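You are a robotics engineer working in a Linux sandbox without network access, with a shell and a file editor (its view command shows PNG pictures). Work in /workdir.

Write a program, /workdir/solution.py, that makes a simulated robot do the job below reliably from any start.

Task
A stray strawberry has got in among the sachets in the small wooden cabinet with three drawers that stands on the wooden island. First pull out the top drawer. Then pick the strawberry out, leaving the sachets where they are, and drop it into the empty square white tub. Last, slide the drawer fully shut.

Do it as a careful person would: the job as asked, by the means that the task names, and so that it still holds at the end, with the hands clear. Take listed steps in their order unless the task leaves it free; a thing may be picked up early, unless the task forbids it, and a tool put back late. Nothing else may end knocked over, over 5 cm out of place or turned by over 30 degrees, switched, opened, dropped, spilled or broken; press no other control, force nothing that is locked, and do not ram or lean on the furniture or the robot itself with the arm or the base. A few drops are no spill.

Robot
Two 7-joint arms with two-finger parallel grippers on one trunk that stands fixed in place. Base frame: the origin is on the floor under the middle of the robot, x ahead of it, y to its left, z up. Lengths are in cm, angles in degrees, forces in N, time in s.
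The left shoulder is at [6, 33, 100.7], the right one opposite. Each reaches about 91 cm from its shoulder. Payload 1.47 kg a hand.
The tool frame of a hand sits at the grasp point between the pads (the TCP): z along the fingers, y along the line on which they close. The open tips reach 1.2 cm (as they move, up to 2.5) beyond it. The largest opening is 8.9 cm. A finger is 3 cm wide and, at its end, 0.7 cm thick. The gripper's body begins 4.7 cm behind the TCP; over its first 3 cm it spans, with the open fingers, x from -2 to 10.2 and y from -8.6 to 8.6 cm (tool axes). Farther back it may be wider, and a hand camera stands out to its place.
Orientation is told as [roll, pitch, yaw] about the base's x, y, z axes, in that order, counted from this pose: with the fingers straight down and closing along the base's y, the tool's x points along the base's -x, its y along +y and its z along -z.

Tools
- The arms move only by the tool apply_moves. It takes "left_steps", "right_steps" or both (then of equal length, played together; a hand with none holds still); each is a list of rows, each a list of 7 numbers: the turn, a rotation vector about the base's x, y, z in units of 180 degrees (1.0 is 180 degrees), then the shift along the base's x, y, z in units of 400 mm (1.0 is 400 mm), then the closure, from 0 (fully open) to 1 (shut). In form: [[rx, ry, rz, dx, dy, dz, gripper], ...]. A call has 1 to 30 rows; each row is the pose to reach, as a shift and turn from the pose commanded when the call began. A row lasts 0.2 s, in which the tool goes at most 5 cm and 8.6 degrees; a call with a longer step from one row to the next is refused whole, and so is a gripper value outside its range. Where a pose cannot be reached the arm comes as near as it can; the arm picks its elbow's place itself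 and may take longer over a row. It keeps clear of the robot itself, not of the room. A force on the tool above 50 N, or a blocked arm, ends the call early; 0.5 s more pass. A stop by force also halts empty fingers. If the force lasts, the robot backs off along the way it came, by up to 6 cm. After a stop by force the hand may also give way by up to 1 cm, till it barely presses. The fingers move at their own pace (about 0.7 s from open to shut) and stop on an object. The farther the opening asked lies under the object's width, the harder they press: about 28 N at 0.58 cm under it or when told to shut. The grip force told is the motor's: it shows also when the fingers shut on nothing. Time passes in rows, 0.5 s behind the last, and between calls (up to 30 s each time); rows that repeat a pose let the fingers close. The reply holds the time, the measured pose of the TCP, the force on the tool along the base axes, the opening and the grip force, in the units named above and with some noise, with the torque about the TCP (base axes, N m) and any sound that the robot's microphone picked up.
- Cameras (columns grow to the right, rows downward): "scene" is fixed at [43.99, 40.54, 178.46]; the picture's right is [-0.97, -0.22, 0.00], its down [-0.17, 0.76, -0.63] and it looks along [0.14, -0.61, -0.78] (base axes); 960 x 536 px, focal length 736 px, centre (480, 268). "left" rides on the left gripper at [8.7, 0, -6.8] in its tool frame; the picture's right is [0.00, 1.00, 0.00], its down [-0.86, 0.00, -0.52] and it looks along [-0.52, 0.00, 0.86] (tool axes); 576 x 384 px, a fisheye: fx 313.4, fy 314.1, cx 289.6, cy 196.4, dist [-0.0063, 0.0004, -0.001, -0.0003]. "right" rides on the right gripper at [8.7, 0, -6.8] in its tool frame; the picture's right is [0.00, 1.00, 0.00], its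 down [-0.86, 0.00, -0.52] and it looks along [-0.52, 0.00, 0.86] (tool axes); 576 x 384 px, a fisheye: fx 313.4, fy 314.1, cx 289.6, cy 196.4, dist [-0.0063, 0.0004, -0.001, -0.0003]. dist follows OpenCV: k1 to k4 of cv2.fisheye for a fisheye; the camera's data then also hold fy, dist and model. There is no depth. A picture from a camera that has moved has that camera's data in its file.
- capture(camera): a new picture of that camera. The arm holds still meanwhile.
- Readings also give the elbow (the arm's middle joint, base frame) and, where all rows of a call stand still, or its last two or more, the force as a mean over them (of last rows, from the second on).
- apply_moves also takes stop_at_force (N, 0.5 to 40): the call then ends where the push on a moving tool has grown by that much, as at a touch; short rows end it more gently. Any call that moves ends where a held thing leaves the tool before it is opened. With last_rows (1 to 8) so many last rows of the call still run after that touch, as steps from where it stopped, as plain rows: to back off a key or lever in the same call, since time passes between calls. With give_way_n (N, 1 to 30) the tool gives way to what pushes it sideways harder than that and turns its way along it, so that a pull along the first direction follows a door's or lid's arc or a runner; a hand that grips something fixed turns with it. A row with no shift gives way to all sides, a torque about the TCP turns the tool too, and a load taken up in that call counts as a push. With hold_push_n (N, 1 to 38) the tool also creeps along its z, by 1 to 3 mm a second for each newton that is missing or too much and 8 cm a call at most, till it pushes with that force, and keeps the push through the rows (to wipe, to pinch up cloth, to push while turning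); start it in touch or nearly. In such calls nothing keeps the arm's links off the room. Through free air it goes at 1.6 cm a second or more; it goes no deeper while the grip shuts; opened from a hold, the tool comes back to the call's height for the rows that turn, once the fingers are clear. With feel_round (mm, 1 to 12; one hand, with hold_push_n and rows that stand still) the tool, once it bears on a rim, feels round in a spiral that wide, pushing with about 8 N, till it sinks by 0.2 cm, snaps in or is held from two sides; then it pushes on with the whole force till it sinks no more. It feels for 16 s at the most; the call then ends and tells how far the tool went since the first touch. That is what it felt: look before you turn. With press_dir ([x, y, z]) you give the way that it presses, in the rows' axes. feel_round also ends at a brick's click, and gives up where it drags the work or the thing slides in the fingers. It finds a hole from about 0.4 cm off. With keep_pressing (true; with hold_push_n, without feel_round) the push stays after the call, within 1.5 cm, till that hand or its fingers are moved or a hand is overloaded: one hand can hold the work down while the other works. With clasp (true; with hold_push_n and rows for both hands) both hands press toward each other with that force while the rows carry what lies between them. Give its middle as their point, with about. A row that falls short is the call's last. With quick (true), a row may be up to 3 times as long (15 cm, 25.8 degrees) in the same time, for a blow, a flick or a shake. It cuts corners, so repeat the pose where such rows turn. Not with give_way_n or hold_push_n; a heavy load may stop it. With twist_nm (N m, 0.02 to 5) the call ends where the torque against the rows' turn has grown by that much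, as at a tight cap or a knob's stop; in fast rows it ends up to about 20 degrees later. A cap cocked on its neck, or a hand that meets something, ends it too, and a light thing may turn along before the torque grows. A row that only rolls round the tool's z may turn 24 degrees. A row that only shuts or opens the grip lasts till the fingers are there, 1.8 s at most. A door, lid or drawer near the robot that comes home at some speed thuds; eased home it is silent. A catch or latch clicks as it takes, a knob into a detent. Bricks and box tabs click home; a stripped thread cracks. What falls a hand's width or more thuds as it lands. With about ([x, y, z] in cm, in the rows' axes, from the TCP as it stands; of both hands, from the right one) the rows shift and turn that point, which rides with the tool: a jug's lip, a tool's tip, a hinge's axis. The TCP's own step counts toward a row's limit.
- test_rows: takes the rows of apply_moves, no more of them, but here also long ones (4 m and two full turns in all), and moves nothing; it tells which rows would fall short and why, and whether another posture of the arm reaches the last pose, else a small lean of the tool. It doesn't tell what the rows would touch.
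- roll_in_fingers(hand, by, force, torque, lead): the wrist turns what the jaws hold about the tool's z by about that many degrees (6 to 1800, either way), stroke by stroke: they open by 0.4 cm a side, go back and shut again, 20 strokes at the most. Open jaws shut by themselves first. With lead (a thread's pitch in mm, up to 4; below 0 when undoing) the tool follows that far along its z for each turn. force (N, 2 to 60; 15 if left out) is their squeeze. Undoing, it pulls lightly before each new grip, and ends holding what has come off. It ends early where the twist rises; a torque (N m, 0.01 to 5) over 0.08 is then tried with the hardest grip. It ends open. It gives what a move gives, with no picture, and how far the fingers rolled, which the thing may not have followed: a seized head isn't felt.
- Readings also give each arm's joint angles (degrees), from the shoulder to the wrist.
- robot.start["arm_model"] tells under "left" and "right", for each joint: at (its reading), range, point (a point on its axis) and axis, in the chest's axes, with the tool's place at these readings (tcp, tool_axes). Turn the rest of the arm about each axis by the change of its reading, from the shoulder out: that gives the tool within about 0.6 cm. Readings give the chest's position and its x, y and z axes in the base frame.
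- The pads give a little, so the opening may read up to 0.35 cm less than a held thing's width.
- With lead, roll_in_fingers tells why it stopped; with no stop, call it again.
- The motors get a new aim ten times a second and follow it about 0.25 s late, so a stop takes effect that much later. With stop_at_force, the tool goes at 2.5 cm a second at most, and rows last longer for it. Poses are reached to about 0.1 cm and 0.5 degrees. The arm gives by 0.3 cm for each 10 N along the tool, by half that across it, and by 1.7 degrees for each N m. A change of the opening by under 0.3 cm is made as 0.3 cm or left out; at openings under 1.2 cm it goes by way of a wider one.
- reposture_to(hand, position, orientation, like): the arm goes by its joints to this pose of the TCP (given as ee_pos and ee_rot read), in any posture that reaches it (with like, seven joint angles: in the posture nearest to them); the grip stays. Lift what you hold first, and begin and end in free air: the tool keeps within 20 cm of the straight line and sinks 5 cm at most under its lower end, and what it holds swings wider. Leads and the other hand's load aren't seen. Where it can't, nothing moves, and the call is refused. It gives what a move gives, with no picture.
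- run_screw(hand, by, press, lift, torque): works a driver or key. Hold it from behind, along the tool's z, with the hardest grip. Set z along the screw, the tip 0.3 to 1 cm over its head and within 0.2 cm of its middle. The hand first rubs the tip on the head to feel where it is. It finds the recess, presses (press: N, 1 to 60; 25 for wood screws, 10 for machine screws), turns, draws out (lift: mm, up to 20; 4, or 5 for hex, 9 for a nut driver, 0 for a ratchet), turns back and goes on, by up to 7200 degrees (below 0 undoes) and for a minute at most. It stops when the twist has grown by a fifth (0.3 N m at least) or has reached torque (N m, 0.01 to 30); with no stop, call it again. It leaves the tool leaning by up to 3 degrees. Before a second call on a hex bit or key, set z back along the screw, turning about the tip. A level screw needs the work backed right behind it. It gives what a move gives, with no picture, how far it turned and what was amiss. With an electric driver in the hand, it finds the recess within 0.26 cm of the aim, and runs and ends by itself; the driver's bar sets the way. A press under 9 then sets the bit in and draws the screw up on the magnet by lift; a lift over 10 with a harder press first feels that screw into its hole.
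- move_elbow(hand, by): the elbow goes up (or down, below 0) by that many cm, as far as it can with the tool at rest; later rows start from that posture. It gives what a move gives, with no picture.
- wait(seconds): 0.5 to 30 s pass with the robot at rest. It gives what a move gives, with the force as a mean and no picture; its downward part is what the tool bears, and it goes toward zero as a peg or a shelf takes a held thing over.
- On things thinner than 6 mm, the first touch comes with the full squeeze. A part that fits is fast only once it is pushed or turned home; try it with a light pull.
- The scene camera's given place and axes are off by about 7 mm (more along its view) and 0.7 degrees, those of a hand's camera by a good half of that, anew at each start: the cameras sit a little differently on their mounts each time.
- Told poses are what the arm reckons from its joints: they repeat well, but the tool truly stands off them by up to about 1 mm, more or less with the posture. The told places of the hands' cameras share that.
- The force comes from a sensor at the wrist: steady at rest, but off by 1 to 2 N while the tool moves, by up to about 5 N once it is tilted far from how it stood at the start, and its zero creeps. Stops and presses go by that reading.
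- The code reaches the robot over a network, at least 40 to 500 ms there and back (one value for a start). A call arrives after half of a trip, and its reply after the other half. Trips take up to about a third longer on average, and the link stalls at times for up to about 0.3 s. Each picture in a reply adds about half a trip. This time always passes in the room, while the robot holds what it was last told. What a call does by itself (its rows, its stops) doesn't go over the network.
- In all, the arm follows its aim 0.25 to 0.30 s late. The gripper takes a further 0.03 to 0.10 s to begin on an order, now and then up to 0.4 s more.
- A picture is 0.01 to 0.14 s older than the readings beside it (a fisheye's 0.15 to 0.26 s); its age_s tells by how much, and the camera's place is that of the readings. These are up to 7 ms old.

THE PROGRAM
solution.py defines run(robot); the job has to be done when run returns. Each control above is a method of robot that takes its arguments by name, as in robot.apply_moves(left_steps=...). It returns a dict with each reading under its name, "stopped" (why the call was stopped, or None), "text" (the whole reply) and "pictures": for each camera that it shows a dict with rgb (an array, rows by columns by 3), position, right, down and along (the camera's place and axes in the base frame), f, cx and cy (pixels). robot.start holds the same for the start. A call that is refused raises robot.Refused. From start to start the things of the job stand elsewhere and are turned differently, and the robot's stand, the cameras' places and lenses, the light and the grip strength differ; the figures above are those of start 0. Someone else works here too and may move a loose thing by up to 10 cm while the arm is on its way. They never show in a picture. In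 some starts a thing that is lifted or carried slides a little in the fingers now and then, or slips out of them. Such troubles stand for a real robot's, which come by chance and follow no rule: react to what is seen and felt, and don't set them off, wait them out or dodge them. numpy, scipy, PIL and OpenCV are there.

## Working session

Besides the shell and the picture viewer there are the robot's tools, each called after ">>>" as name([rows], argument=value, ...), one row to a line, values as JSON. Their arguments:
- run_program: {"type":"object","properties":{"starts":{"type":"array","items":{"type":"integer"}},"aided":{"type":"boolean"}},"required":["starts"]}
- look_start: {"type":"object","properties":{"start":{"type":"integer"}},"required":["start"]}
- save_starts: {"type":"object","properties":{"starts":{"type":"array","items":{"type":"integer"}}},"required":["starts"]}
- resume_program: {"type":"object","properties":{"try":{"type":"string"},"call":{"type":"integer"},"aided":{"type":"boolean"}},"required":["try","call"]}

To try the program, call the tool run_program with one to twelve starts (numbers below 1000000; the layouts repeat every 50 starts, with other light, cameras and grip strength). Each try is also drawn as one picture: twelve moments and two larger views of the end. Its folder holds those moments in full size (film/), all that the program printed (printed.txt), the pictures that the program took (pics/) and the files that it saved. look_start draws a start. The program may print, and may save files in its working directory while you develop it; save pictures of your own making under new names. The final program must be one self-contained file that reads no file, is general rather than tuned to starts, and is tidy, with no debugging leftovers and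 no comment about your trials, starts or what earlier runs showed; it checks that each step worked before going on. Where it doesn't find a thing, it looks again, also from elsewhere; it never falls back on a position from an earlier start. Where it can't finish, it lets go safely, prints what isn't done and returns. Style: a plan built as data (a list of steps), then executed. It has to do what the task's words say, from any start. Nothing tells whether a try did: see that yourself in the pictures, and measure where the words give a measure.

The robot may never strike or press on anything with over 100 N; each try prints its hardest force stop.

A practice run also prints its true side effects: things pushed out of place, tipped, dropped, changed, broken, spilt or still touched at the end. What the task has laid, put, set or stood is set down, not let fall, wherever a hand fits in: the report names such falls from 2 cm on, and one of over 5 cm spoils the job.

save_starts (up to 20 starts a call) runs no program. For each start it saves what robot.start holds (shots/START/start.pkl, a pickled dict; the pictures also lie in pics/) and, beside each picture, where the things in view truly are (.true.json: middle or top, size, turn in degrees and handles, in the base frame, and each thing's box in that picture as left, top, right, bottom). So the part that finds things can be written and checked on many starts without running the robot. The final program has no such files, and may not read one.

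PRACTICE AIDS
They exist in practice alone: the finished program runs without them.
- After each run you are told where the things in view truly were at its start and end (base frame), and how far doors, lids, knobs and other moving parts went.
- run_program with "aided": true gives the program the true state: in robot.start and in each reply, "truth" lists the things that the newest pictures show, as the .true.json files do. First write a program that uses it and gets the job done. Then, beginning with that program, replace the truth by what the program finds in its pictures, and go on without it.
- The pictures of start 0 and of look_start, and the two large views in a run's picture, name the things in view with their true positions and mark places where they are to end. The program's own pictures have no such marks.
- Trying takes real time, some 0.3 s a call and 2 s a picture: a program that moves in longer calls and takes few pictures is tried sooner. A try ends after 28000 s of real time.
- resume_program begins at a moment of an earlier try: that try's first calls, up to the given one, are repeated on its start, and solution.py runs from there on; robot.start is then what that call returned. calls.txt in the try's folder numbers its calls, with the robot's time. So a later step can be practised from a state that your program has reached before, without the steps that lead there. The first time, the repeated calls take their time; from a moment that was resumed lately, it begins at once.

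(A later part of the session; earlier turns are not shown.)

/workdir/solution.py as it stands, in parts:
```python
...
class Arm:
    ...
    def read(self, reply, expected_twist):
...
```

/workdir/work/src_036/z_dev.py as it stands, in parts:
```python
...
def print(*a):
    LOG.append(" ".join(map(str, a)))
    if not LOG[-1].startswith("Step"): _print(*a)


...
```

>>> run_program(starts=[30,31,32,33,34,35,36,37,38,39])

```text
start 30: the program ran to its end; ended at 144 s after 70 calls; force stops 0; side effects: none; picture: runs/037_start30/film.png
truly, at the start (base frame, cm): sweetener drawer middle [88.0, -9.2, 113.2], slid to 0.0 (shut 0.0, open 12.0); strawberry middle [89.4, -9.2, 112.4], turned -90.0 degrees; plastic tub middle [61.6, 12.1, 93.0], turned 87.0 degrees
truly, at the end (base frame, cm): sweetener drawer middle [88.5, -8.7, 113.2], slid to 0.0 (shut 0.0, open 12.0); strawberry middle [63.6, 13.1, 89.7], turned -75.0 degrees; plastic tub middle [61.6, 12.1, 93.0], turned 87.0 degrees
truly, parts that move: sweetener drawer slides from 0 (shut) to 120 (open) mm: 0 at the start, 0 to 120 on the way, 0 at the end; salt drawer slides from 0 (shut) to 120 (open) mm: 0 at the start, 0 to 0 on the way, 0 at the end; pepper drawer slides from 0 (shut) to 120 (open) mm: 0 at the start, 0 to 0 on the way, 0 at the end; call key slides from 0 (shut) to 3 (open) mm: -0 at the start, -0 to -0 on the way, -0 at the end; 9 key slides from 0 (shut) to 3 (open) mm: -0 at the start, -0 to -0 on the way, -0 at the end; 6 key slides from 0 (shut) to 3 (open) mm: -0 at the start, -0 to -0 on the way, -0 at the end; 0 key slides from 0 (shut) to 3 (open) mm: -0 at the start, -0 to -0 on the way, -0 at the end; 3 key slides from 0 (shut) to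 3 (open) mm: -0 at the start, -0 to -0 on the way, -0 at the end
Step: find the cabinet and the tub
Step: pull out the top drawer
Step: pick the strawberry out
Step: drop the strawberry into the tub
Step: slide the drawer shut
Step: draw the hands clear
The job is done.

start 31: the program ran to its end; ended at 137 s after 72 calls; force stops 0; side effects: none; picture: runs/037_start31/film.png
truly, at the start (base frame, cm): sweetener drawer middle [88.3, -17.3, 113.2], slid to 0.0 (shut 0.0, open 12.0); strawberry middle [89.7, -17.4, 112.4], turned -97.0 degrees; plastic tub middle [66.7, 15.3, 93.0], turned 70.0 degrees
truly, at the end (base frame, cm): sweetener drawer middle [88.2, -17.2, 113.2], slid to 0.0 (shut 0.0, open 12.0); strawberry middle [67.6, 16.5, 89.7], turned -63.0 degrees; plastic tub middle [66.7, 15.3, 93.0], turned 70.0 degrees
truly, parts that move: sweetener drawer slides from 0 (shut) to 120 (open) mm: 0 at the start, 0 to 120 on the way, 0 at the end; salt drawer slides from 0 (shut) to 120 (open) mm: 0 at the start, 0 to 0 on the way, 0 at the end; pepper drawer slides from 0 (shut) to 120 (open) mm: 0 at the start, 0 to 0 on the way, 0 at the end; call key slides from 0 (shut) to 3 (open) mm: -0 at the start, -0 to -0 on the way, -0 at the end; 9 key slides from 0 (shut) to 3 (open) mm: -0 at the start, -0 to -0 on the way, -0 at the end; 6 key slides from 0 (shut) to 3 (open) mm: -0 at the start, -0 to -0 on the way, -0 at the end; 0 key slides from 0 (shut) to 3 (open) mm: -0 at the start, -0 to -0 on the way, -0 at the end; 3 key slides from 0 (shut) to 3 (open) mm: -0 at the start, -0 to -0 on the way, -0 at the end
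Step: find the cabinet and the tub
Step: pull out the top drawer
Step: pick the strawberry out
Step: drop the strawberry into the tub
Step: slide the drawer shut
Step: draw the hands clear
The job is done.

start 32: the program ran to its end; ended at 149 s after 72 calls; force stops 0; side effects: none; picture: runs/037_start32/film.png
truly, at the start (base frame, cm): sweetener drawer middle [89.4, -13.6, 113.2], slid to 0.0 (shut 0.0, open 12.0); strawberry middle [90.8, -13.7, 112.4], turned -92.0 degrees; plastic tub middle [64.3, 6.5, 93.0], turned 42.0 degrees
truly, at the end (base frame, cm): sweetener drawer middle [89.1, -14.2, 113.2], slid to 0.0 (shut 0.0, open 12.0); strawberry middle [64.2, 6.6, 89.7], turned -56.0 degrees; plastic tub middle [64.3, 6.5, 93.0], turned 42.0 degrees
truly, parts that move: sweetener drawer slides from 0 (shut) to 120 (open) mm: 0 at the start, 0 to 120 on the way, 0 at the end; salt drawer slides from 0 (shut) to 120 (open) mm: 0 at the start, 0 to 0 on the way, 0 at the end; pepper drawer slides from 0 (shut) to 120 (open) mm: 0 at the start, 0 to 0 on the way, 0 at the end; call key slides from 0 (shut) to 3 (open) mm: -0 at the start, -0 to -0 on the way, -0 at the end; 9 key slides from 0 (shut) to 3 (open) mm: -0 at the start, -0 to -0 on the way, -0 at the end; 6 key slides from 0 (shut) to 3 (open) mm: -0 at the start, -0 to -0 on the way, -0 at the end; 0 key slides from 0 (shut) to 3 (open) mm: -0 at the start, -0 to -0 on the way, -0 at the end; 3 key slides from 0 (shut) to 3 (open) mm: -0 at the start, -0 to -0 on the way, -0 at the end
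Step: find the cabinet and the tub
Step: pull out the top drawer
Step: pick the strawberry out
Step: drop the strawberry into the tub
Step: slide the drawer shut
Step: draw the hands clear
The job is done.

start 33: the program ran to its end; ended at 112 s after 52 calls; force stops 0; side effects: none; picture: runs/037_start33/film.png
truly, at the start (base frame, cm): sweetener drawer middle [72.7, -1.4, 113.2], slid to 0.0 (shut 0.0, open 12.0); strawberry middle [74.1, -1.3, 112.4], turned -86.0 degrees; plastic tub middle [53.7, -6.6, 93.0], turned -114.0 degrees; sweetener sachet middle [73.3, 3.2, 111.3], turned -77.0 degrees; sweetener sachet middle [73.9, -5.8, 111.3], turned -82.0 degrees
truly, at the end (base frame, cm): sweetener drawer middle [72.7, -1.3, 113.2], slid to 0.0 (shut 0.0, open 12.0); strawberry middle [52.7, -7.1, 89.8], turned -63.0 degrees; plastic tub middle [53.7, -6.6, 93.0], turned -114.0 degrees
truly, parts that move: sweetener drawer slides from 0 (shut) to 120 (open) mm: 0 at the start, 0 to 119.5 on the way, 0 at the end; salt drawer slides from 0 (shut) to 120 (open) mm: 0 at the start, 0 to 0 on the way, 0 at the end; pepper drawer slides from 0 (shut) to 120 (open) mm: 0 at the start, 0 to 0 on the way, 0 at the end; call key slides from 0 (shut) to 3 (open) mm: -0 at the start, -0 to -0 on the way, -0 at the end; 9 key slides from 0 (shut) to 3 (open) mm: -0 at the start, -0 to -0 on the way, -0 at the end
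Step: find the cabinet and the tub
Step: pull out the top drawer
Step: pick the strawberry out
Step: drop the strawberry into the tub
Step: slide the drawer shut
Step: draw the hands clear
The job is done.

start 34: the program ran to its end; ended at 157 s after 72 calls; force stops 0; side effects: none; picture: runs/037_start34/film.png
truly, at the start (base frame, cm): sweetener drawer middle [81.2, 1.4, 113.2], slid to 0.0 (shut 0.0, open 12.0); strawberry middle [82.6, 1.5, 112.4], turned -84.0 degrees; plastic tub middle [57.3, 34.1, 93.0], turned -164.0 degrees
truly, at the end (base frame, cm): sweetener drawer middle [81.4, 1.5, 113.2], slid to 0.0 (shut 0.0, open 12.0); strawberry middle [57.5, 34.4, 89.7], turned -88.0 degrees; plastic tub middle [57.3, 34.1, 93.0], turned -164.0 degrees
truly, parts that move: sweetener drawer slides from 0 (shut) to 120 (open) mm: 0 at the start, 0 to 120 on the way, 0 at the end; salt drawer slides from 0 (shut) to 120 (open) mm: 0 at the start, 0 to 0 on the way, 0 at the end; pepper drawer slides from 0 (shut) to 120 (open) mm: 0 at the start, 0 to 0 on the way, 0 at the end; call key slides from 0 (shut) to 3 (open) mm: -0 at the start, -0 to -0 on the way, -0 at the end; 9 key slides from 0 (shut) to 3 (open) mm: -0 at the start, -0 to -0 on the way, -0 at the end; 6 key slides from 0 (shut) to 3 (open) mm: -0 at the start, -0 to -0 on the way, -0 at the end; 0 key slides from 0 (shut) to 3 (open) mm: -0 at the start, -0 to -0 on the way, -0 at the end; 3 key slides from 0 (shut) to 3 (open) mm: -0 at the start, -0 to -0 on the way, -0 at the end
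Step: find the cabinet and the tub
Step: pull out the top drawer
Step: pick the strawberry out
Step: drop the strawberry into the tub
Step: slide the drawer shut
Step: draw the hands clear
The job is done.

start 35: the program ran to its end; ended at 114 s after 56 calls; force stops 0; side effects: none; picture: runs/037_start35/film.png
truly, at the start (base frame, cm): sweetener drawer middle [74.4, -4.5, 113.2], slid to 0.0 (shut 0.0, open 12.0); strawberry middle [75.8, -4.6, 112.4], turned -92.0 degrees; plastic tub middle [55.5, 28.1, 93.0], turned 127.0 degrees
truly, at the end (base frame, cm): sweetener drawer middle [74.4, -4.5, 113.2], slid to 0.02 (shut 0.0, open 12.0); strawberry middle [55.4, 29.7, 89.7], turned -60.0 degrees; plastic tub middle [55.5, 28.1, 93.0], turned 127.0 degrees
truly, parts that move: sweetener drawer slides from 0 (shut) to 120 (open) mm: 0 at the start, 0 to 119 on the way, 0.2 at the end; salt drawer slides from 0 (shut) to 120 (open) mm: 0 at the start, 0 to 0 on the way, 0 at the end; pepper drawer slides from 0 (shut) to 120 (open) mm: 0 at the start, 0 to 0 on the way, 0 at the end; call key slides from 0 (shut) to 3 (open) mm: -0 at the start, -0 to -0 on the way, -0 at the end; 9 key slides from 0 (shut) to 3 (open) mm: -0 at the start, -0 to -0 on the way, -0 at the end; 6 key slides from 0 (shut) to 3 (open) mm: -0 at the start, -0 to -0 on the way, -0 at the end; 0 key slides from 0 (shut) to 3 (open) mm: -0 at the start, -0 to -0 on the way, -0 at the end; 3 key slides from 0 (shut) to 3 (open) mm: -0 at the start, -0 to -0 on the way, -0 at the end
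Step: find the cabinet and the tub
Step: pull out the top drawer
Step: pick the strawberry out
Step: drop the strawberry into the tub
Step: slide the drawer shut
Step: draw the hands clear
The job is done.

start 36: the program ran to its end; ended at 147 s after 71 calls; force stops 0; side effects: none; picture: runs/037_start36/film.png
truly, at the start (base frame, cm): sweetener drawer middle [89.5, -13.0, 113.2], slid to 0.0 (shut 0.0, open 12.0); strawberry middle [90.9, -13.1, 112.4], turned -94.0 degrees; plastic tub middle [63.9, 29.1, 93.0], turned 179.0 degrees
truly, at the end (base frame, cm): sweetener drawer middle [90.0, -13.0, 113.2], slid to 0.0 (shut 0.0, open 12.0); strawberry middle [63.4, 30.5, 89.7], turned -56.0 degrees; plastic tub middle [63.9, 29.1, 93.0], turned 179.0 degrees
truly, parts that move: sweetener drawer slides from 0 (shut) to 120 (open) mm: 0 at the start, 0 to 120 on the way, 0 at the end; salt drawer slides from 0 (shut) to 120 (open) mm: 0 at the start, 0 to 0 on the way, 0 at the end; pepper drawer slides from 0 (shut) to 120 (open) mm: 0 at the start, 0 to 0 on the way, 0 at the end; call key slides from 0 (shut) to 3 (open) mm: -0 at the start, -0 to -0 on the way, -0 at the end; 9 key slides from 0 (shut) to 3 (open) mm: -0 at the start, -0 to -0 on the way, -0 at the end; 6 key slides from 0 (shut) to 3 (open) mm: -0 at the start, -0 to -0 on the way, -0 at the end; 0 key slides from 0 (shut) to 3 (open) mm: -0 at the start, -0 to -0 on the way, -0 at the end; 3 key slides from 0 (shut) to 3 (open) mm: -0 at the start, -0 to -0 on the way, -0 at the end
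Step: find the cabinet and the tub
Step: pull out the top drawer
Step: pick the strawberry out
Step: drop the strawberry into the tub
Step: slide the drawer shut
Step: draw the hands clear
The job is done.

start 37: the program ran to its end; ended at 146 s after 75 calls; force stops 0; side effects: none; picture: runs/037_start37/film.png
truly, at the start (base frame, cm): sweetener drawer middle [90.8, -14.7, 113.2], slid to 0.0 (shut 0.0, open 12.0); strawberry middle [92.2, -14.7, 112.4], turned -92.0 degrees; plastic tub middle [68.6, 15.9, 93.0], turned -1.0 degrees
truly, at the end (base frame, cm): sweetener drawer middle [90.8, -14.6, 113.2], slid to 0.0 (shut 0.0, open 12.0); strawberry middle [69.5, 16.6, 89.7], turned -52.0 degrees; plastic tub middle [68.6, 15.9, 93.0], turned -1.0 degrees
truly, parts that move: sweetener drawer slides from 0 (shut) to 120 (open) mm: 0 at the start, 0 to 120 on the way, 0 at the end; salt drawer slides from 0 (shut) to 120 (open) mm: 0 at the start, 0 to 0 on the way, 0 at the end; pepper drawer slides from 0 (shut) to 120 (open) mm: 0 at the start, 0 to 0 on the way, 0 at the end; call key slides from 0 (shut) to 3 (open) mm: -0 at the start, -0 to -0 on the way, -0 at the end; 9 key slides from 0 (shut) to 3 (open) mm: -0 at the start, -0 to -0 on the way, -0 at the end; 6 key slides from 0 (shut) to 3 (open) mm: -0 at the start, -0 to -0 on the way, -0 at the end; 0 key slides from 0 (shut) to 3 (open) mm: -0 at the start, -0 to -0 on the way, -0 at the end; 3 key slides from 0 (shut) to 3 (open) mm: -0 at the start, -0 to -0 on the way, -0 at the end
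Step: find the cabinet and the tub
Step: pull out the top drawer
Step: pick the strawberry out
Step: drop the strawberry into the tub
Step: slide the drawer shut
Step: draw the hands clear
The job is done.

start 38: the program ran to its end; ended at 149 s after 72 calls; force stops 0; side effects: none; picture: runs/037_start38/film.png
truly, at the start (base frame, cm): sweetener drawer middle [80.0, 2.7, 113.2], slid to 0.0 (shut 0.0, open 12.0); strawberry middle [81.4, 2.8, 112.4], turned -85.0 degrees; plastic tub middle [59.5, 35.9, 93.0], turned 139.0 degrees
truly, at the end (base frame, cm): sweetener drawer middle [79.8, 2.6, 113.2], slid to 0.0 (shut 0.0, open 12.0); strawberry middle [60.8, 36.0, 89.7], turned -88.0 degrees; plastic tub middle [59.5, 35.9, 93.0], turned 139.0 degrees
truly, parts that move: sweetener drawer slides from 0 (shut) to 120 (open) mm: 0 at the start, 0 to 120 on the way, 0 at the end; salt drawer slides from 0 (shut) to 120 (open) mm: 0 at the start, 0 to 0 on the way, 0 at the end; pepper drawer slides from 0 (shut) to 120 (open) mm: 0 at the start, 0 to 0 on the way, 0 at the end; call key slides from 0 (shut) to 3 (open) mm: -0 at the start, -0 to -0 on the way, -0 at the end; 9 key slides from 0 (shut) to 3 (open) mm: -0 at the start, -0 to -0 on the way, -0 at the end; 6 key slides from 0 (shut) to 3 (open) mm: -0 at the start, -0 to -0 on the way, -0 at the end; 0 key slides from 0 (shut) to 3 (open) mm: -0 at the start, -0 to -0 on the way, -0 at the end; 3 key slides from 0 (shut) to 3 (open) mm: -0 at the start, -0 to -0 on the way, -0 at the end
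Step: find the cabinet and the tub
Step: pull out the top drawer
Step: pick the strawberry out
Step: drop the strawberry into the tub
Step: slide the drawer shut
Step: draw the hands clear
The job is done.

start 39: the program ran to its end; ended at 164 s after 74 calls; force stops 0; side effects: none; picture: runs/037_start39/film.png
truly, at the start (base frame, cm): sweetener drawer middle [89.4, -11.3, 113.2], slid to 0.0 (shut 0.0, open 12.0); strawberry middle [90.8, -11.4, 112.4], turned -95.0 degrees; plastic tub middle [71.7, 13.3, 93.0], turned -85.0 degrees
truly, at the end (base frame, cm): sweetener drawer middle [89.3, -11.2, 113.2], slid to 0.0 (shut 0.0, open 12.0); strawberry middle [74.0, 14.5, 89.7], turned -77.0 degrees; plastic tub middle [71.7, 13.3, 93.0], turned -85.0 degrees
truly, parts that move: sweetener drawer slides from 0 (shut) to 120 (open) mm: 0 at the start, 0 to 120 on the way, 0 at the end; salt drawer slides from 0 (shut) to 120 (open) mm: 0 at the start, 0 to 0 on the way, 0 at the end; pepper drawer slides from 0 (shut) to 120 (open) mm: 0 at the start, 0 to 0 on the way, 0 at the end; call key slides from 0 (shut) to 3 (open) mm: -0 at the start, -0 to -0 on the way, -0 at the end; 9 key slides from 0 (shut) to 3 (open) mm: -0 at the start, -0 to -0 on the way, -0 at the end; 6 key slides from 0 (shut) to 3 (open) mm: -0 at the start, -0 to -0 on the way, -0 at the end; 0 key slides from 0 (shut) to 3 (open) mm: -0 at the start, -0 to -0 on the way, -0 at the end; 3 key slides from 0 (shut) to 3 (open) mm: -0 at the start, -0 to -0 on the way, -0 at the end
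Step: find the cabinet and the tub
Step: pull out the top drawer
Step: pick the strawberry out
Step: drop the strawberry into the tub
Step: slide the drawer shut
Step: draw the hands clear
The job is done.
```

View /workdir/runs/037_start39/film.png

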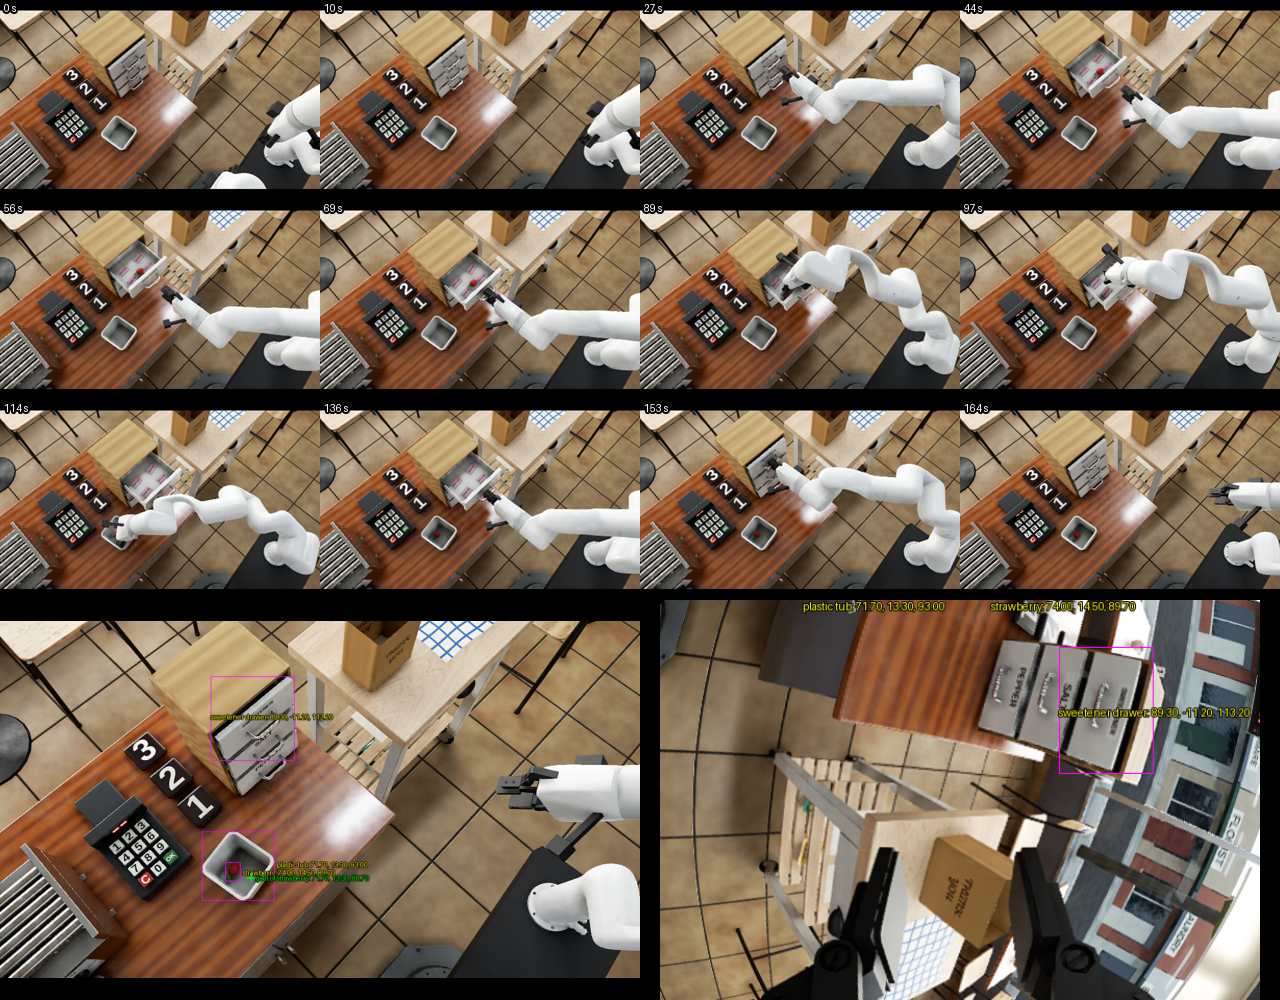

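>>> run_program(starts=[40,41,42,43,44,45,46,47,48,49])

```text
start 40: the program ran to its end; ended at 145 s after 68 calls; force stops 0; side effects: none; picture: runs/038_start40/film.png
truly, at the start (base frame, cm): sweetener drawer middle [86.2, -2.7, 113.2], slid to 0.0 (shut 0.0, open 12.0); strawberry middle [87.6, -2.6, 112.4], turned -85.0 degrees; plastic tub middle [67.1, 6.2, 93.0], turned -46.0 degrees
truly, at the end (base frame, cm): sweetener drawer middle [86.1, -2.8, 113.2], slid to 0.0 (shut 0.0, open 12.0); strawberry middle [65.4, 5.8, 89.8], turned -72.0 degrees; plastic tub middle [67.1, 6.2, 93.0], turned -46.0 degrees
truly, parts that move: sweetener drawer slides from 0 (shut) to 120 (open) mm: 0 at the start, 0 to 120 on the way, 0 at the end; salt drawer slides from 0 (shut) to 120 (open) mm: 0 at the start, 0 to 0 on the way, 0 at the end; pepper drawer slides from 0 (shut) to 120 (open) mm: 0 at the start, 0 to 0 on the way, 0 at the end; call key slides from 0 (shut) to 3 (open) mm: -0 at the start, -0 to -0 on the way, -0 at the end; 9 key slides from 0 (shut) to 3 (open) mm: -0 at the start, -0 to -0 on the way, -0 at the end; 6 key slides from 0 (shut) to 3 (open) mm: -0 at the start, -0 to -0 on the way, -0 at the end; 0 key slides from 0 (shut) to 3 (open) mm: -0 at the start, -0 to -0 on the way, -0 at the end; 3 key slides from 0 (shut) to 3 (open) mm: -0 at the start, -0 to -0 on the way, -0 at the end
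Step: find the cabinet and the tub
Step: pull out the top drawer
Step: pick the strawberry out
Step: drop the strawberry into the tub
Step: slide the drawer shut
Step: draw the hands clear
The job is done.

start 41: the program ran to its end; ended at 118 s after 56 calls; force stops 0; side effects: none; picture: runs/038_start41/film.png
truly, at the start (base frame, cm): sweetener drawer middle [81.5, -5.3, 113.2], slid to 0.0 (shut 0.0, open 12.0); strawberry middle [82.9, -5.2, 112.4], turned -86.0 degrees; plastic tub middle [59.2, 1.0, 93.0], turned 27.0 degrees
truly, at the end (base frame, cm): sweetener drawer middle [81.5, -5.3, 113.2], slid to 0.0 (shut 0.0, open 12.0); strawberry middle [60.7, 1.5, 89.7], turned -62.0 degrees; plastic tub middle [59.2, 1.0, 93.0], turned 27.0 degrees
truly, parts that move: sweetener drawer slides from 0 (shut) to 120 (open) mm: 0 at the start, 0 to 120 on the way, 0 at the end; salt drawer slides from 0 (shut) to 120 (open) mm: 0 at the start, 0 to 0 on the way, 0 at the end; pepper drawer slides from 0 (shut) to 120 (open) mm: 0 at the start, 0 to 0 on the way, 0 at the end; call key slides from 0 (shut) to 3 (open) mm: -0 at the start, -0 to -0 on the way, -0 at the end; 9 key slides from 0 (shut) to 3 (open) mm: -0 at the start, -0 to -0 on the way, -0 at the end
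Step: find the cabinet and the tub
Step: pull out the top drawer
Step: pick the strawberry out
Step: drop the strawberry into the tub
Step: slide the drawer shut
Step: draw the hands clear
The job is done.

start 42: the program ran to its end; ended at 136 s after 68 calls; force stops 0; side effects: none; picture: runs/038_start42/film.png
truly, at the start (base frame, cm): sweetener drawer middle [84.9, -10.2, 113.2], slid to 0.0 (shut 0.0, open 12.0); strawberry middle [86.3, -10.2, 112.4], turned -89.0 degrees; plastic tub middle [69.6, 6.3, 93.0], turned 174.0 degrees
truly, at the end (base frame, cm): sweetener drawer middle [84.8, -10.1, 113.2], slid to 0.0 (shut 0.0, open 12.0); strawberry middle [70.9, 6.8, 89.7], turned -73.0 degrees; plastic tub middle [69.6, 6.3, 93.0], turned 174.0 degrees
truly, parts that move: sweetener drawer slides from 0 (shut) to 120 (open) mm: 0 at the start, 0 to 120 on the way, 0 at the end; salt drawer slides from 0 (shut) to 120 (open) mm: 0 at the start, 0 to 0 on the way, 0 at the end; pepper drawer slides from 0 (shut) to 120 (open) mm: 0 at the start, 0 to 0 on the way, 0 at the end; call key slides from 0 (shut) to 3 (open) mm: -0 at the start, -0 to -0 on the way, -0 at the end; 9 key slides from 0 (shut) to 3 (open) mm: -0 at the start, -0 to -0 on the way, -0 at the end; 6 key slides from 0 (shut) to 3 (open) mm: -0 at the start, -0 to -0 on the way, -0 at the end; 0 key slides from 0 (shut) to 3 (open) mm: -0 at the start, -0 to -0 on the way, -0 at the end; 3 key slides from 0 (shut) to 3 (open) mm: -0 at the start, -0 to -0 on the way, -0 at the end
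Step: find the cabinet and the tub
Step: pull out the top drawer
Step: pick the strawberry out
Step: drop the strawberry into the tub
Step: slide the drawer shut
Step: draw the hands clear
The job is done.

start 43: the program ran to its end; ended at 112 s after 54 calls; force stops 0; side effects: none; picture: runs/038_start43/film.png
truly, at the start (base frame, cm): sweetener drawer middle [81.3, -5.2, 113.2], slid to 0.0 (shut 0.0, open 12.0); strawberry middle [82.7, -5.1, 112.4], turned -83.0 degrees; plastic tub middle [61.2, 6.8, 93.0], turned 173.0 degrees
truly, at the end (base frame, cm): sweetener drawer middle [81.3, -5.2, 113.2], slid to 0.0 (shut 0.0, open 12.0); strawberry middle [63.0, 8.1, 89.7], turned -52.0 degrees; plastic tub middle [61.2, 6.8, 93.0], turned 173.0 degrees
truly, parts that move: sweetener drawer slides from 0 (shut) to 120 (open) mm: 0 at the start, 0 to 119.4 on the way, 0 at the end; salt drawer slides from 0 (shut) to 120 (open) mm: 0 at the start, 0 to 0 on the way, 0 at the end; pepper drawer slides from 0 (shut) to 120 (open) mm: 0 at the start, 0 to 0 on the way, 0 at the end; call key slides from 0 (shut) to 3 (open) mm: -0 at the start, -0 to -0 on the way, -0 at the end; 9 key slides from 0 (shut) to 3 (open) mm: -0 at the start, -0 to -0 on the way, -0 at the end; 6 key slides from 0 (shut) to 3 (open) mm: -0 at the start, -0 to -0 on the way, -0 at the end; 0 key slides from 0 (shut) to 3 (open) mm: -0 at the start, -0 to -0 on the way, -0 at the end; 3 key slides from 0 (shut) to 3 (open) mm: -0 at the start, -0 to -0 on the way, -0 at the end
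Step: find the cabinet and the tub
Step: pull out the top drawer
Step: pick the strawberry out
Step: drop the strawberry into the tub
Step: slide the drawer shut
Step: draw the hands clear
The job is done.

start 44: the program ran to its end; ended at 151 s after 72 calls; force stops 0; side effects: none; picture: runs/038_start44/film.png
truly, at the start (base frame, cm): sweetener drawer middle [88.6, -13.3, 113.2], slid to 0.0 (shut 0.0, open 12.0); strawberry middle [90.0, -13.4, 112.4], turned -94.0 degrees; plastic tub middle [60.9, 11.8, 93.0], turned 10.0 degrees
truly, at the end (base frame, cm): sweetener drawer middle [88.9, -13.2, 113.2], slid to 0.0 (shut 0.0, open 12.0); strawberry middle [60.8, 11.9, 89.7], turned -51.0 degrees; plastic tub middle [60.9, 11.8, 93.0], turned 10.0 degrees
truly, parts that move: sweetener drawer slides from 0 (shut) to 120 (open) mm: 0 at the start, 0 to 120 on the way, 0 at the end; salt drawer slides from 0 (shut) to 120 (open) mm: 0 at the start, 0 to 0 on the way, 0 at the end; pepper drawer slides from 0 (shut) to 120 (open) mm: 0 at the start, 0 to 0 on the way, 0 at the end; call key slides from 0 (shut) to 3 (open) mm: -0 at the start, -0 to -0 on the way, -0 at the end; 9 key slides from 0 (shut) to 3 (open) mm: -0 at the start, -0 to -0 on the way, -0 at the end; 6 key slides from 0 (shut) to 3 (open) mm: -0 at the start, -0 to -0 on the way, -0 at the end; 0 key slides from 0 (shut) to 3 (open) mm: -0 at the start, -0 to -0 on the way, -0 at the end; 3 key slides from 0 (shut) to 3 (open) mm: -0 at the start, -0 to -0 on the way, -0 at the end
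Step: find the cabinet and the tub
Step: pull out the top drawer
Step: pick the strawberry out
Step: drop the strawberry into the tub
Step: slide the drawer shut
Step: draw the hands clear
The job is done.

start 45: the program ran to its end; ended at 145 s after 69 calls; force stops 0; side effects: none; picture: runs/038_start45/film.png
truly, at the start (base frame, cm): sweetener drawer middle [80.3, -0.3, 113.2], slid to 0.0 (shut 0.0, open 12.0); strawberry middle [81.7, -0.2, 112.4], turned -85.0 degrees; plastic tub middle [56.5, 3.9, 93.0], turned -85.0 degrees
truly, at the end (base frame, cm): sweetener drawer middle [80.5, -0.3, 113.2], slid to 0.01 (shut 0.0, open 12.0); strawberry middle [57.6, 4.9, 89.7], turned -53.0 degrees; plastic tub middle [56.5, 3.9, 93.0], turned -85.0 degrees
truly, parts that move: sweetener drawer slides from 0 (shut) to 120 (open) mm: 0 at the start, 0 to 120 on the way, 0.1 at the end; salt drawer slides from 0 (shut) to 120 (open) mm: 0 at the start, 0 to 0 on the way, 0 at the end; pepper drawer slides from 0 (shut) to 120 (open) mm: 0 at the start, 0 to 0 on the way, 0 at the end; call key slides from 0 (shut) to 3 (open) mm: -0 at the start, -0 to -0 on the way, -0 at the end; 9 key slides from 0 (shut) to 3 (open) mm: -0 at the start, -0 to -0 on the way, -0 at the end; 6 key slides from 0 (shut) to 3 (open) mm: -0 at the start, -0 to -0 on the way, -0 at the end; 3 key slides from 0 (shut) to 3 (open) mm: -0 at the start, -0 to -0 on the way, -0 at the end; 0 key slides from 0 (shut) to 3 (open) mm: -0 at the start, -0 to -0 on the way, -0 at the end
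Step: find the cabinet and the tub
Step: pull out the top drawer
Step: pick the strawberry out
Step: drop the strawberry into the tub
Step: slide the drawer shut
Step: draw the hands clear
The job is done.

start 46: the program ran to its end; ended at 109 s after 57 calls; force stops 0; side effects: none; picture: runs/038_start46/film.png
truly, at the start (base frame, cm): sweetener drawer middle [82.0, -13.8, 113.2], slid to 0.0 (shut 0.0, open 12.0); strawberry middle [83.4, -13.8, 112.4], turned -93.0 degrees; plastic tub middle [61.9, 27.6, 93.0], turned -42.0 degrees
truly, at the end (base frame, cm): sweetener drawer middle [82.0, -13.7, 113.2], slid to 0.01 (shut 0.0, open 12.0); strawberry middle [63.0, 28.4, 89.7], turned -57.0 degrees; plastic tub middle [62.0, 27.6, 93.0], turned -42.0 degrees
truly, parts that move: sweetener drawer slides from 0 (shut) to 120 (open) mm: 0 at the start, 0 to 119.1 on the way, 0.1 at the end; salt drawer slides from 0 (shut) to 120 (open) mm: 0 at the start, 0 to 0 on the way, 0 at the end; pepper drawer slides from 0 (shut) to 120 (open) mm: 0 at the start, 0 to 0 on the way, 0 at the end; call key slides from 0 (shut) to 3 (open) mm: -0 at the start, -0 to -0 on the way, -0 at the end; 9 key slides from 0 (shut) to 3 (open) mm: -0 at the start, -0 to -0 on the way, -0 at the end; 6 key slides from 0 (shut) to 3 (open) mm: -0 at the start, -0 to -0 on the way, -0 at the end; 0 key slides from 0 (shut) to 3 (open) mm: -0 at the start, -0 to -0 on the way, -0 at the end; 3 key slides from 0 (shut) to 3 (open) mm: -0 at the start, -0 to -0 on the way, -0 at the end
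Step: find the cabinet and the tub
Step: pull out the top drawer
Step: pick the strawberry out
Step: drop the strawberry into the tub
Step: slide the drawer shut
Step: draw the hands clear
The job is done.

start 47: the program ran to its end; ended at 133 s after 54 calls; force stops 0; side effects: none; picture: runs/038_start47/film.png
truly, at the start (base frame, cm): sweetener drawer middle [82.0, -11.0, 113.2], slid to 0.0 (shut 0.0, open 12.0); strawberry middle [83.4, -10.9, 112.4], turned -86.0 degrees; plastic tub middle [63.5, -8.5, 93.0], turned -111.0 degrees
truly, at the end (base frame, cm): sweetener drawer middle [82.0, -10.9, 113.2], slid to 0.01 (shut 0.0, open 12.0); strawberry middle [62.1, -9.0, 89.8], turned -67.0 degrees; plastic tub middle [63.5, -8.5, 93.0], turned -111.0 degrees
truly, parts that move: sweetener drawer slides from 0 (shut) to 120 (open) mm: 0 at the start, 0 to 119.3 on the way, 0.1 at the end; salt drawer slides from 0 (shut) to 120 (open) mm: 0 at the start, 0 to 0 on the way, 0 at the end; pepper drawer slides from 0 (shut) to 120 (open) mm: 0 at the start, 0 to 0 on the way, 0 at the end; call key slides from 0 (shut) to 3 (open) mm: -0 at the start, -0 to -0 on the way, -0 at the end; 9 key slides from 0 (shut) to 3 (open) mm: -0 at the start, -0 to -0 on the way, -0 at the end; 6 key slides from 0 (shut) to 3 (open) mm: -0 at the start, -0 to -0 on the way, -0 at the end; 0 key slides from 0 (shut) to 3 (open) mm: -0 at the start, -0 to -0 on the way, -0 at the end; 3 key slides from 0 (shut) to 3 (open) mm: -0 at the start, -0 to -0 on the way, -0 at the end
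Step: find the cabinet and the tub
Step: pull out the top drawer
Step: pick the strawberry out
Step: drop the strawberry into the tub
Step: slide the drawer shut
Step: draw the hands clear
The job is done.

start 48: the program ran to its end; ended at 108 s after 52 calls; force stops 0; side effects: none; picture: runs/038_start48/film.png
truly, at the start (base frame, cm): sweetener drawer middle [80.9, -6.7, 113.2], slid to 0.0 (shut 0.0, open 12.0); strawberry middle [82.2, -6.6, 112.4], turned -88.0 degrees; plastic tub middle [61.0, -7.6, 93.0], turned 108.0 degrees
truly, at the end (base frame, cm): sweetener drawer middle [80.8, -6.7, 113.2], slid to 0.0 (shut 0.0, open 12.0); strawberry middle [59.6, -7.9, 89.8], turned -61.0 degrees; plastic tub middle [61.0, -7.6, 93.0], turned 108.0 degrees
truly, parts that move: sweetener drawer slides from 0 (shut) to 120 (open) mm: 0 at the start, 0 to 120 on the way, 0 at the end; salt drawer slides from 0 (shut) to 120 (open) mm: 0 at the start, 0 to 0 on the way, 0 at the end; pepper drawer slides from 0 (shut) to 120 (open) mm: 0 at the start, 0 to 0 on the way, 0 at the end; call key slides from 0 (shut) to 3 (open) mm: -0 at the start, -0 to -0 on the way, -0 at the end; 9 key slides from 0 (shut) to 3 (open) mm: -0 at the start, -0 to -0 on the way, -0 at the end; 6 key slides from 0 (shut) to 3 (open) mm: -0 at the start, -0 to -0 on the way, -0 at the end; 3 key slides from 0 (shut) to 3 (open) mm: -0 at the start, -0 to -0 on the way, -0 at the end; 0 key slides from 0 (shut) to 3 (open) mm: -0 at the start, -0 to -0 on the way, -0 at the end
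Step: find the cabinet and the tub
Step: pull out the top drawer
Step: pick the strawberry out
Step: drop the strawberry into the tub
Step: slide the drawer shut
Step: draw the hands clear
The job is done.

start 49: the program ran to its end; ended at 119 s after 60 calls; force stops 0; side effects: none; picture: runs/038_start49/film.png
truly, at the start (base frame, cm): sweetener drawer middle [81.1, -9.5, 113.2], slid to 0.0 (shut 0.0, open 12.0); strawberry middle [82.5, -9.6, 112.4], turned -92.0 degrees; plastic tub middle [64.7, -15.4, 93.0], turned -135.0 degrees
truly, at the end (base frame, cm): sweetener drawer middle [81.1, -9.5, 113.2], slid to 0.0 (shut 0.0, open 12.0); strawberry middle [63.2, -15.5, 89.8], turned -73.0 degrees; plastic tub middle [64.7, -15.4, 93.0], turned -135.0 degrees
truly, parts that move: sweetener drawer slides from 0 (shut) to 120 (open) mm: 0 at the start, 0 to 118.2 on the way, 0 at the end; salt drawer slides from 0 (shut) to 120 (open) mm: 0 at the start, 0 to 0 on the way, 0 at the end; pepper drawer slides from 0 (shut) to 120 (open) mm: 0 at the start, 0 to 0 on the way, 0 at the end; call key slides from 0 (shut) to 3 (open) mm: -0 at the start, -0 to -0 on the way, -0 at the end; 9 key slides from 0 (shut) to 3 (open) mm: -0 at the start, -0 to -0 on the way, -0 at the end; 6 key slides from 0 (shut) to 3 (open) mm: -0 at the start, -0 to -0 on the way, -0 at the end; 0 key slides from 0 (shut) to 3 (open) mm: -0 at the start, -0 to -0 on the way, -0 at the end; 3 key slides from 0 (shut) to 3 (open) mm: -0 at the start, -0 to -0 on the way, -0 at the end
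Step: find the cabinet and the tub
Step: pull out the top drawer
Step: pick the strawberry out
Step: drop the strawberry into the tub
Step: slide the drawer shut
Step: draw the hands clear
The job is done.
```

```bash
cd /workdir && ls -l solution.py && wc -l solution.py && python3 -c "import ast;ast.parse(open('solution.py').read());print('parses')" && grep -nE "open\(|imwrite|\.save\(|pickle|truth|DEV|imread|np\.load" solution.py; echo "--- tail"; tail -n 70 solution.py; echo '--- runs'; ls -lt | head -n 12
```

```text
-rw-r--r-- 1 agent agent 70001 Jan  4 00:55 solution.py
1493 solution.py
parses
--- tail
        if self.way_out is None and self.clearance(arm.pose[None], self.shape(arm.opening, 1.2))[0] < 0.3:
            self.way_out = drawn_back(arm.pose, 8)
        self.leave()
        self.world.doubt(self.cabinet, place=0.5, yaw=1.0, travel=0.3)
        self.track(self.look("scene"), self.cabinet)

    def give_up(self):
        for action in (self.recover, self.put_berry_back, self.stand_clear):
            if self.arm is not None and (action != self.put_berry_back or self.holds_berry()):
                with contextlib.suppress(Trouble, self.robot.Refused):
                    action()

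    # -------- checks

    def things_found(self):
        return len(self.world.found) == 2 and self.arm is not None

    def drawer_out(self):
        """Once the strawberry is out of it, the drawer has been out far enough."""
        return self.cabinet.travel > Cabinet.FULL_TRAVEL - 1.0 or self.berry.place not in ("drawer", "lost")

    def holds_berry(self):
        return self.berry.place == "hand" and self.arm.grip_force > 0.7

    def berry_picked(self):
        return self.holds_berry() or self.berry_in_tub()

    def berry_in_tub(self):
        return self.berry.place == "tub"

    def berry_seen_in_tub(self):
        return self.berry_in_tub() and self.berry.position is not None

    def drawer_shut(self):
        return self.pushed_home and self.cabinet.travel < 0.2 and self.drawn_nearer < 2.5

    def hands_clear(self):
        return self.arm is not None and self.clearance(self.arm.pose[None], self.shape(FULL_OPENING, 1.2))[0] > 10


Step = namedtuple("Step", "goal act done tries")

PLAN = [
    Step("find the cabinet and the tub", Job.survey, Job.things_found, 2),
    Step("pull out the top drawer", Job.pull_drawer, Job.drawer_out, 4),
    Step("pick the strawberry out", Job.pick_berry, Job.berry_picked, 6),
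    Step("drop the strawberry into the tub", Job.drop_berry, Job.berry_in_tub, 6),
    Step("slide the drawer shut", Job.shut_drawer, Job.drawer_shut, 4),
    Step("see the strawberry lie in the tub", Job.check_drop, Job.berry_seen_in_tub, 2),
    Step("draw the hands clear", Job.stand_clear, Job.hands_clear, 2),
]


def run(robot):
    """Keep working on the first step of the plan that is not done, or has come undone."""
    job, tried = Job(robot), Counter()
    while step := next((step for step in PLAN if not step.done(job)), None):
        if tried[step.goal] == step.tries:
            job.give_up()
            break
        tried[step.goal] += 1
        print("Step:", step.goal)
        try:
            step.act(job)
        except (Trouble, robot.Refused) as trouble:
            print("Trouble:", trouble)
            with contextlib.suppress(Trouble, robot.Refused):
                job.recover()
    undone = [step.goal for step in PLAN if not step.done(job)]
    print("Not done: " + "; ".join(undone) if undone else "The job is done.")
--- runs
total 92
drwxr-xr-x 139 agent agent  4096 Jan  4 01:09 runs
-rw-r--r--   1 agent agent 70001 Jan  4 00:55 solution.py
drwxr-xr-x   9 agent agent  4096 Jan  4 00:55 work
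drwxr-xr-x  72 agent agent  4096 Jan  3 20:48 shots
drwxr-xr-x   2 agent agent  4096 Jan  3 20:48 pics
drwxr-xr-x   3 agent agent  4096 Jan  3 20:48 start0
```

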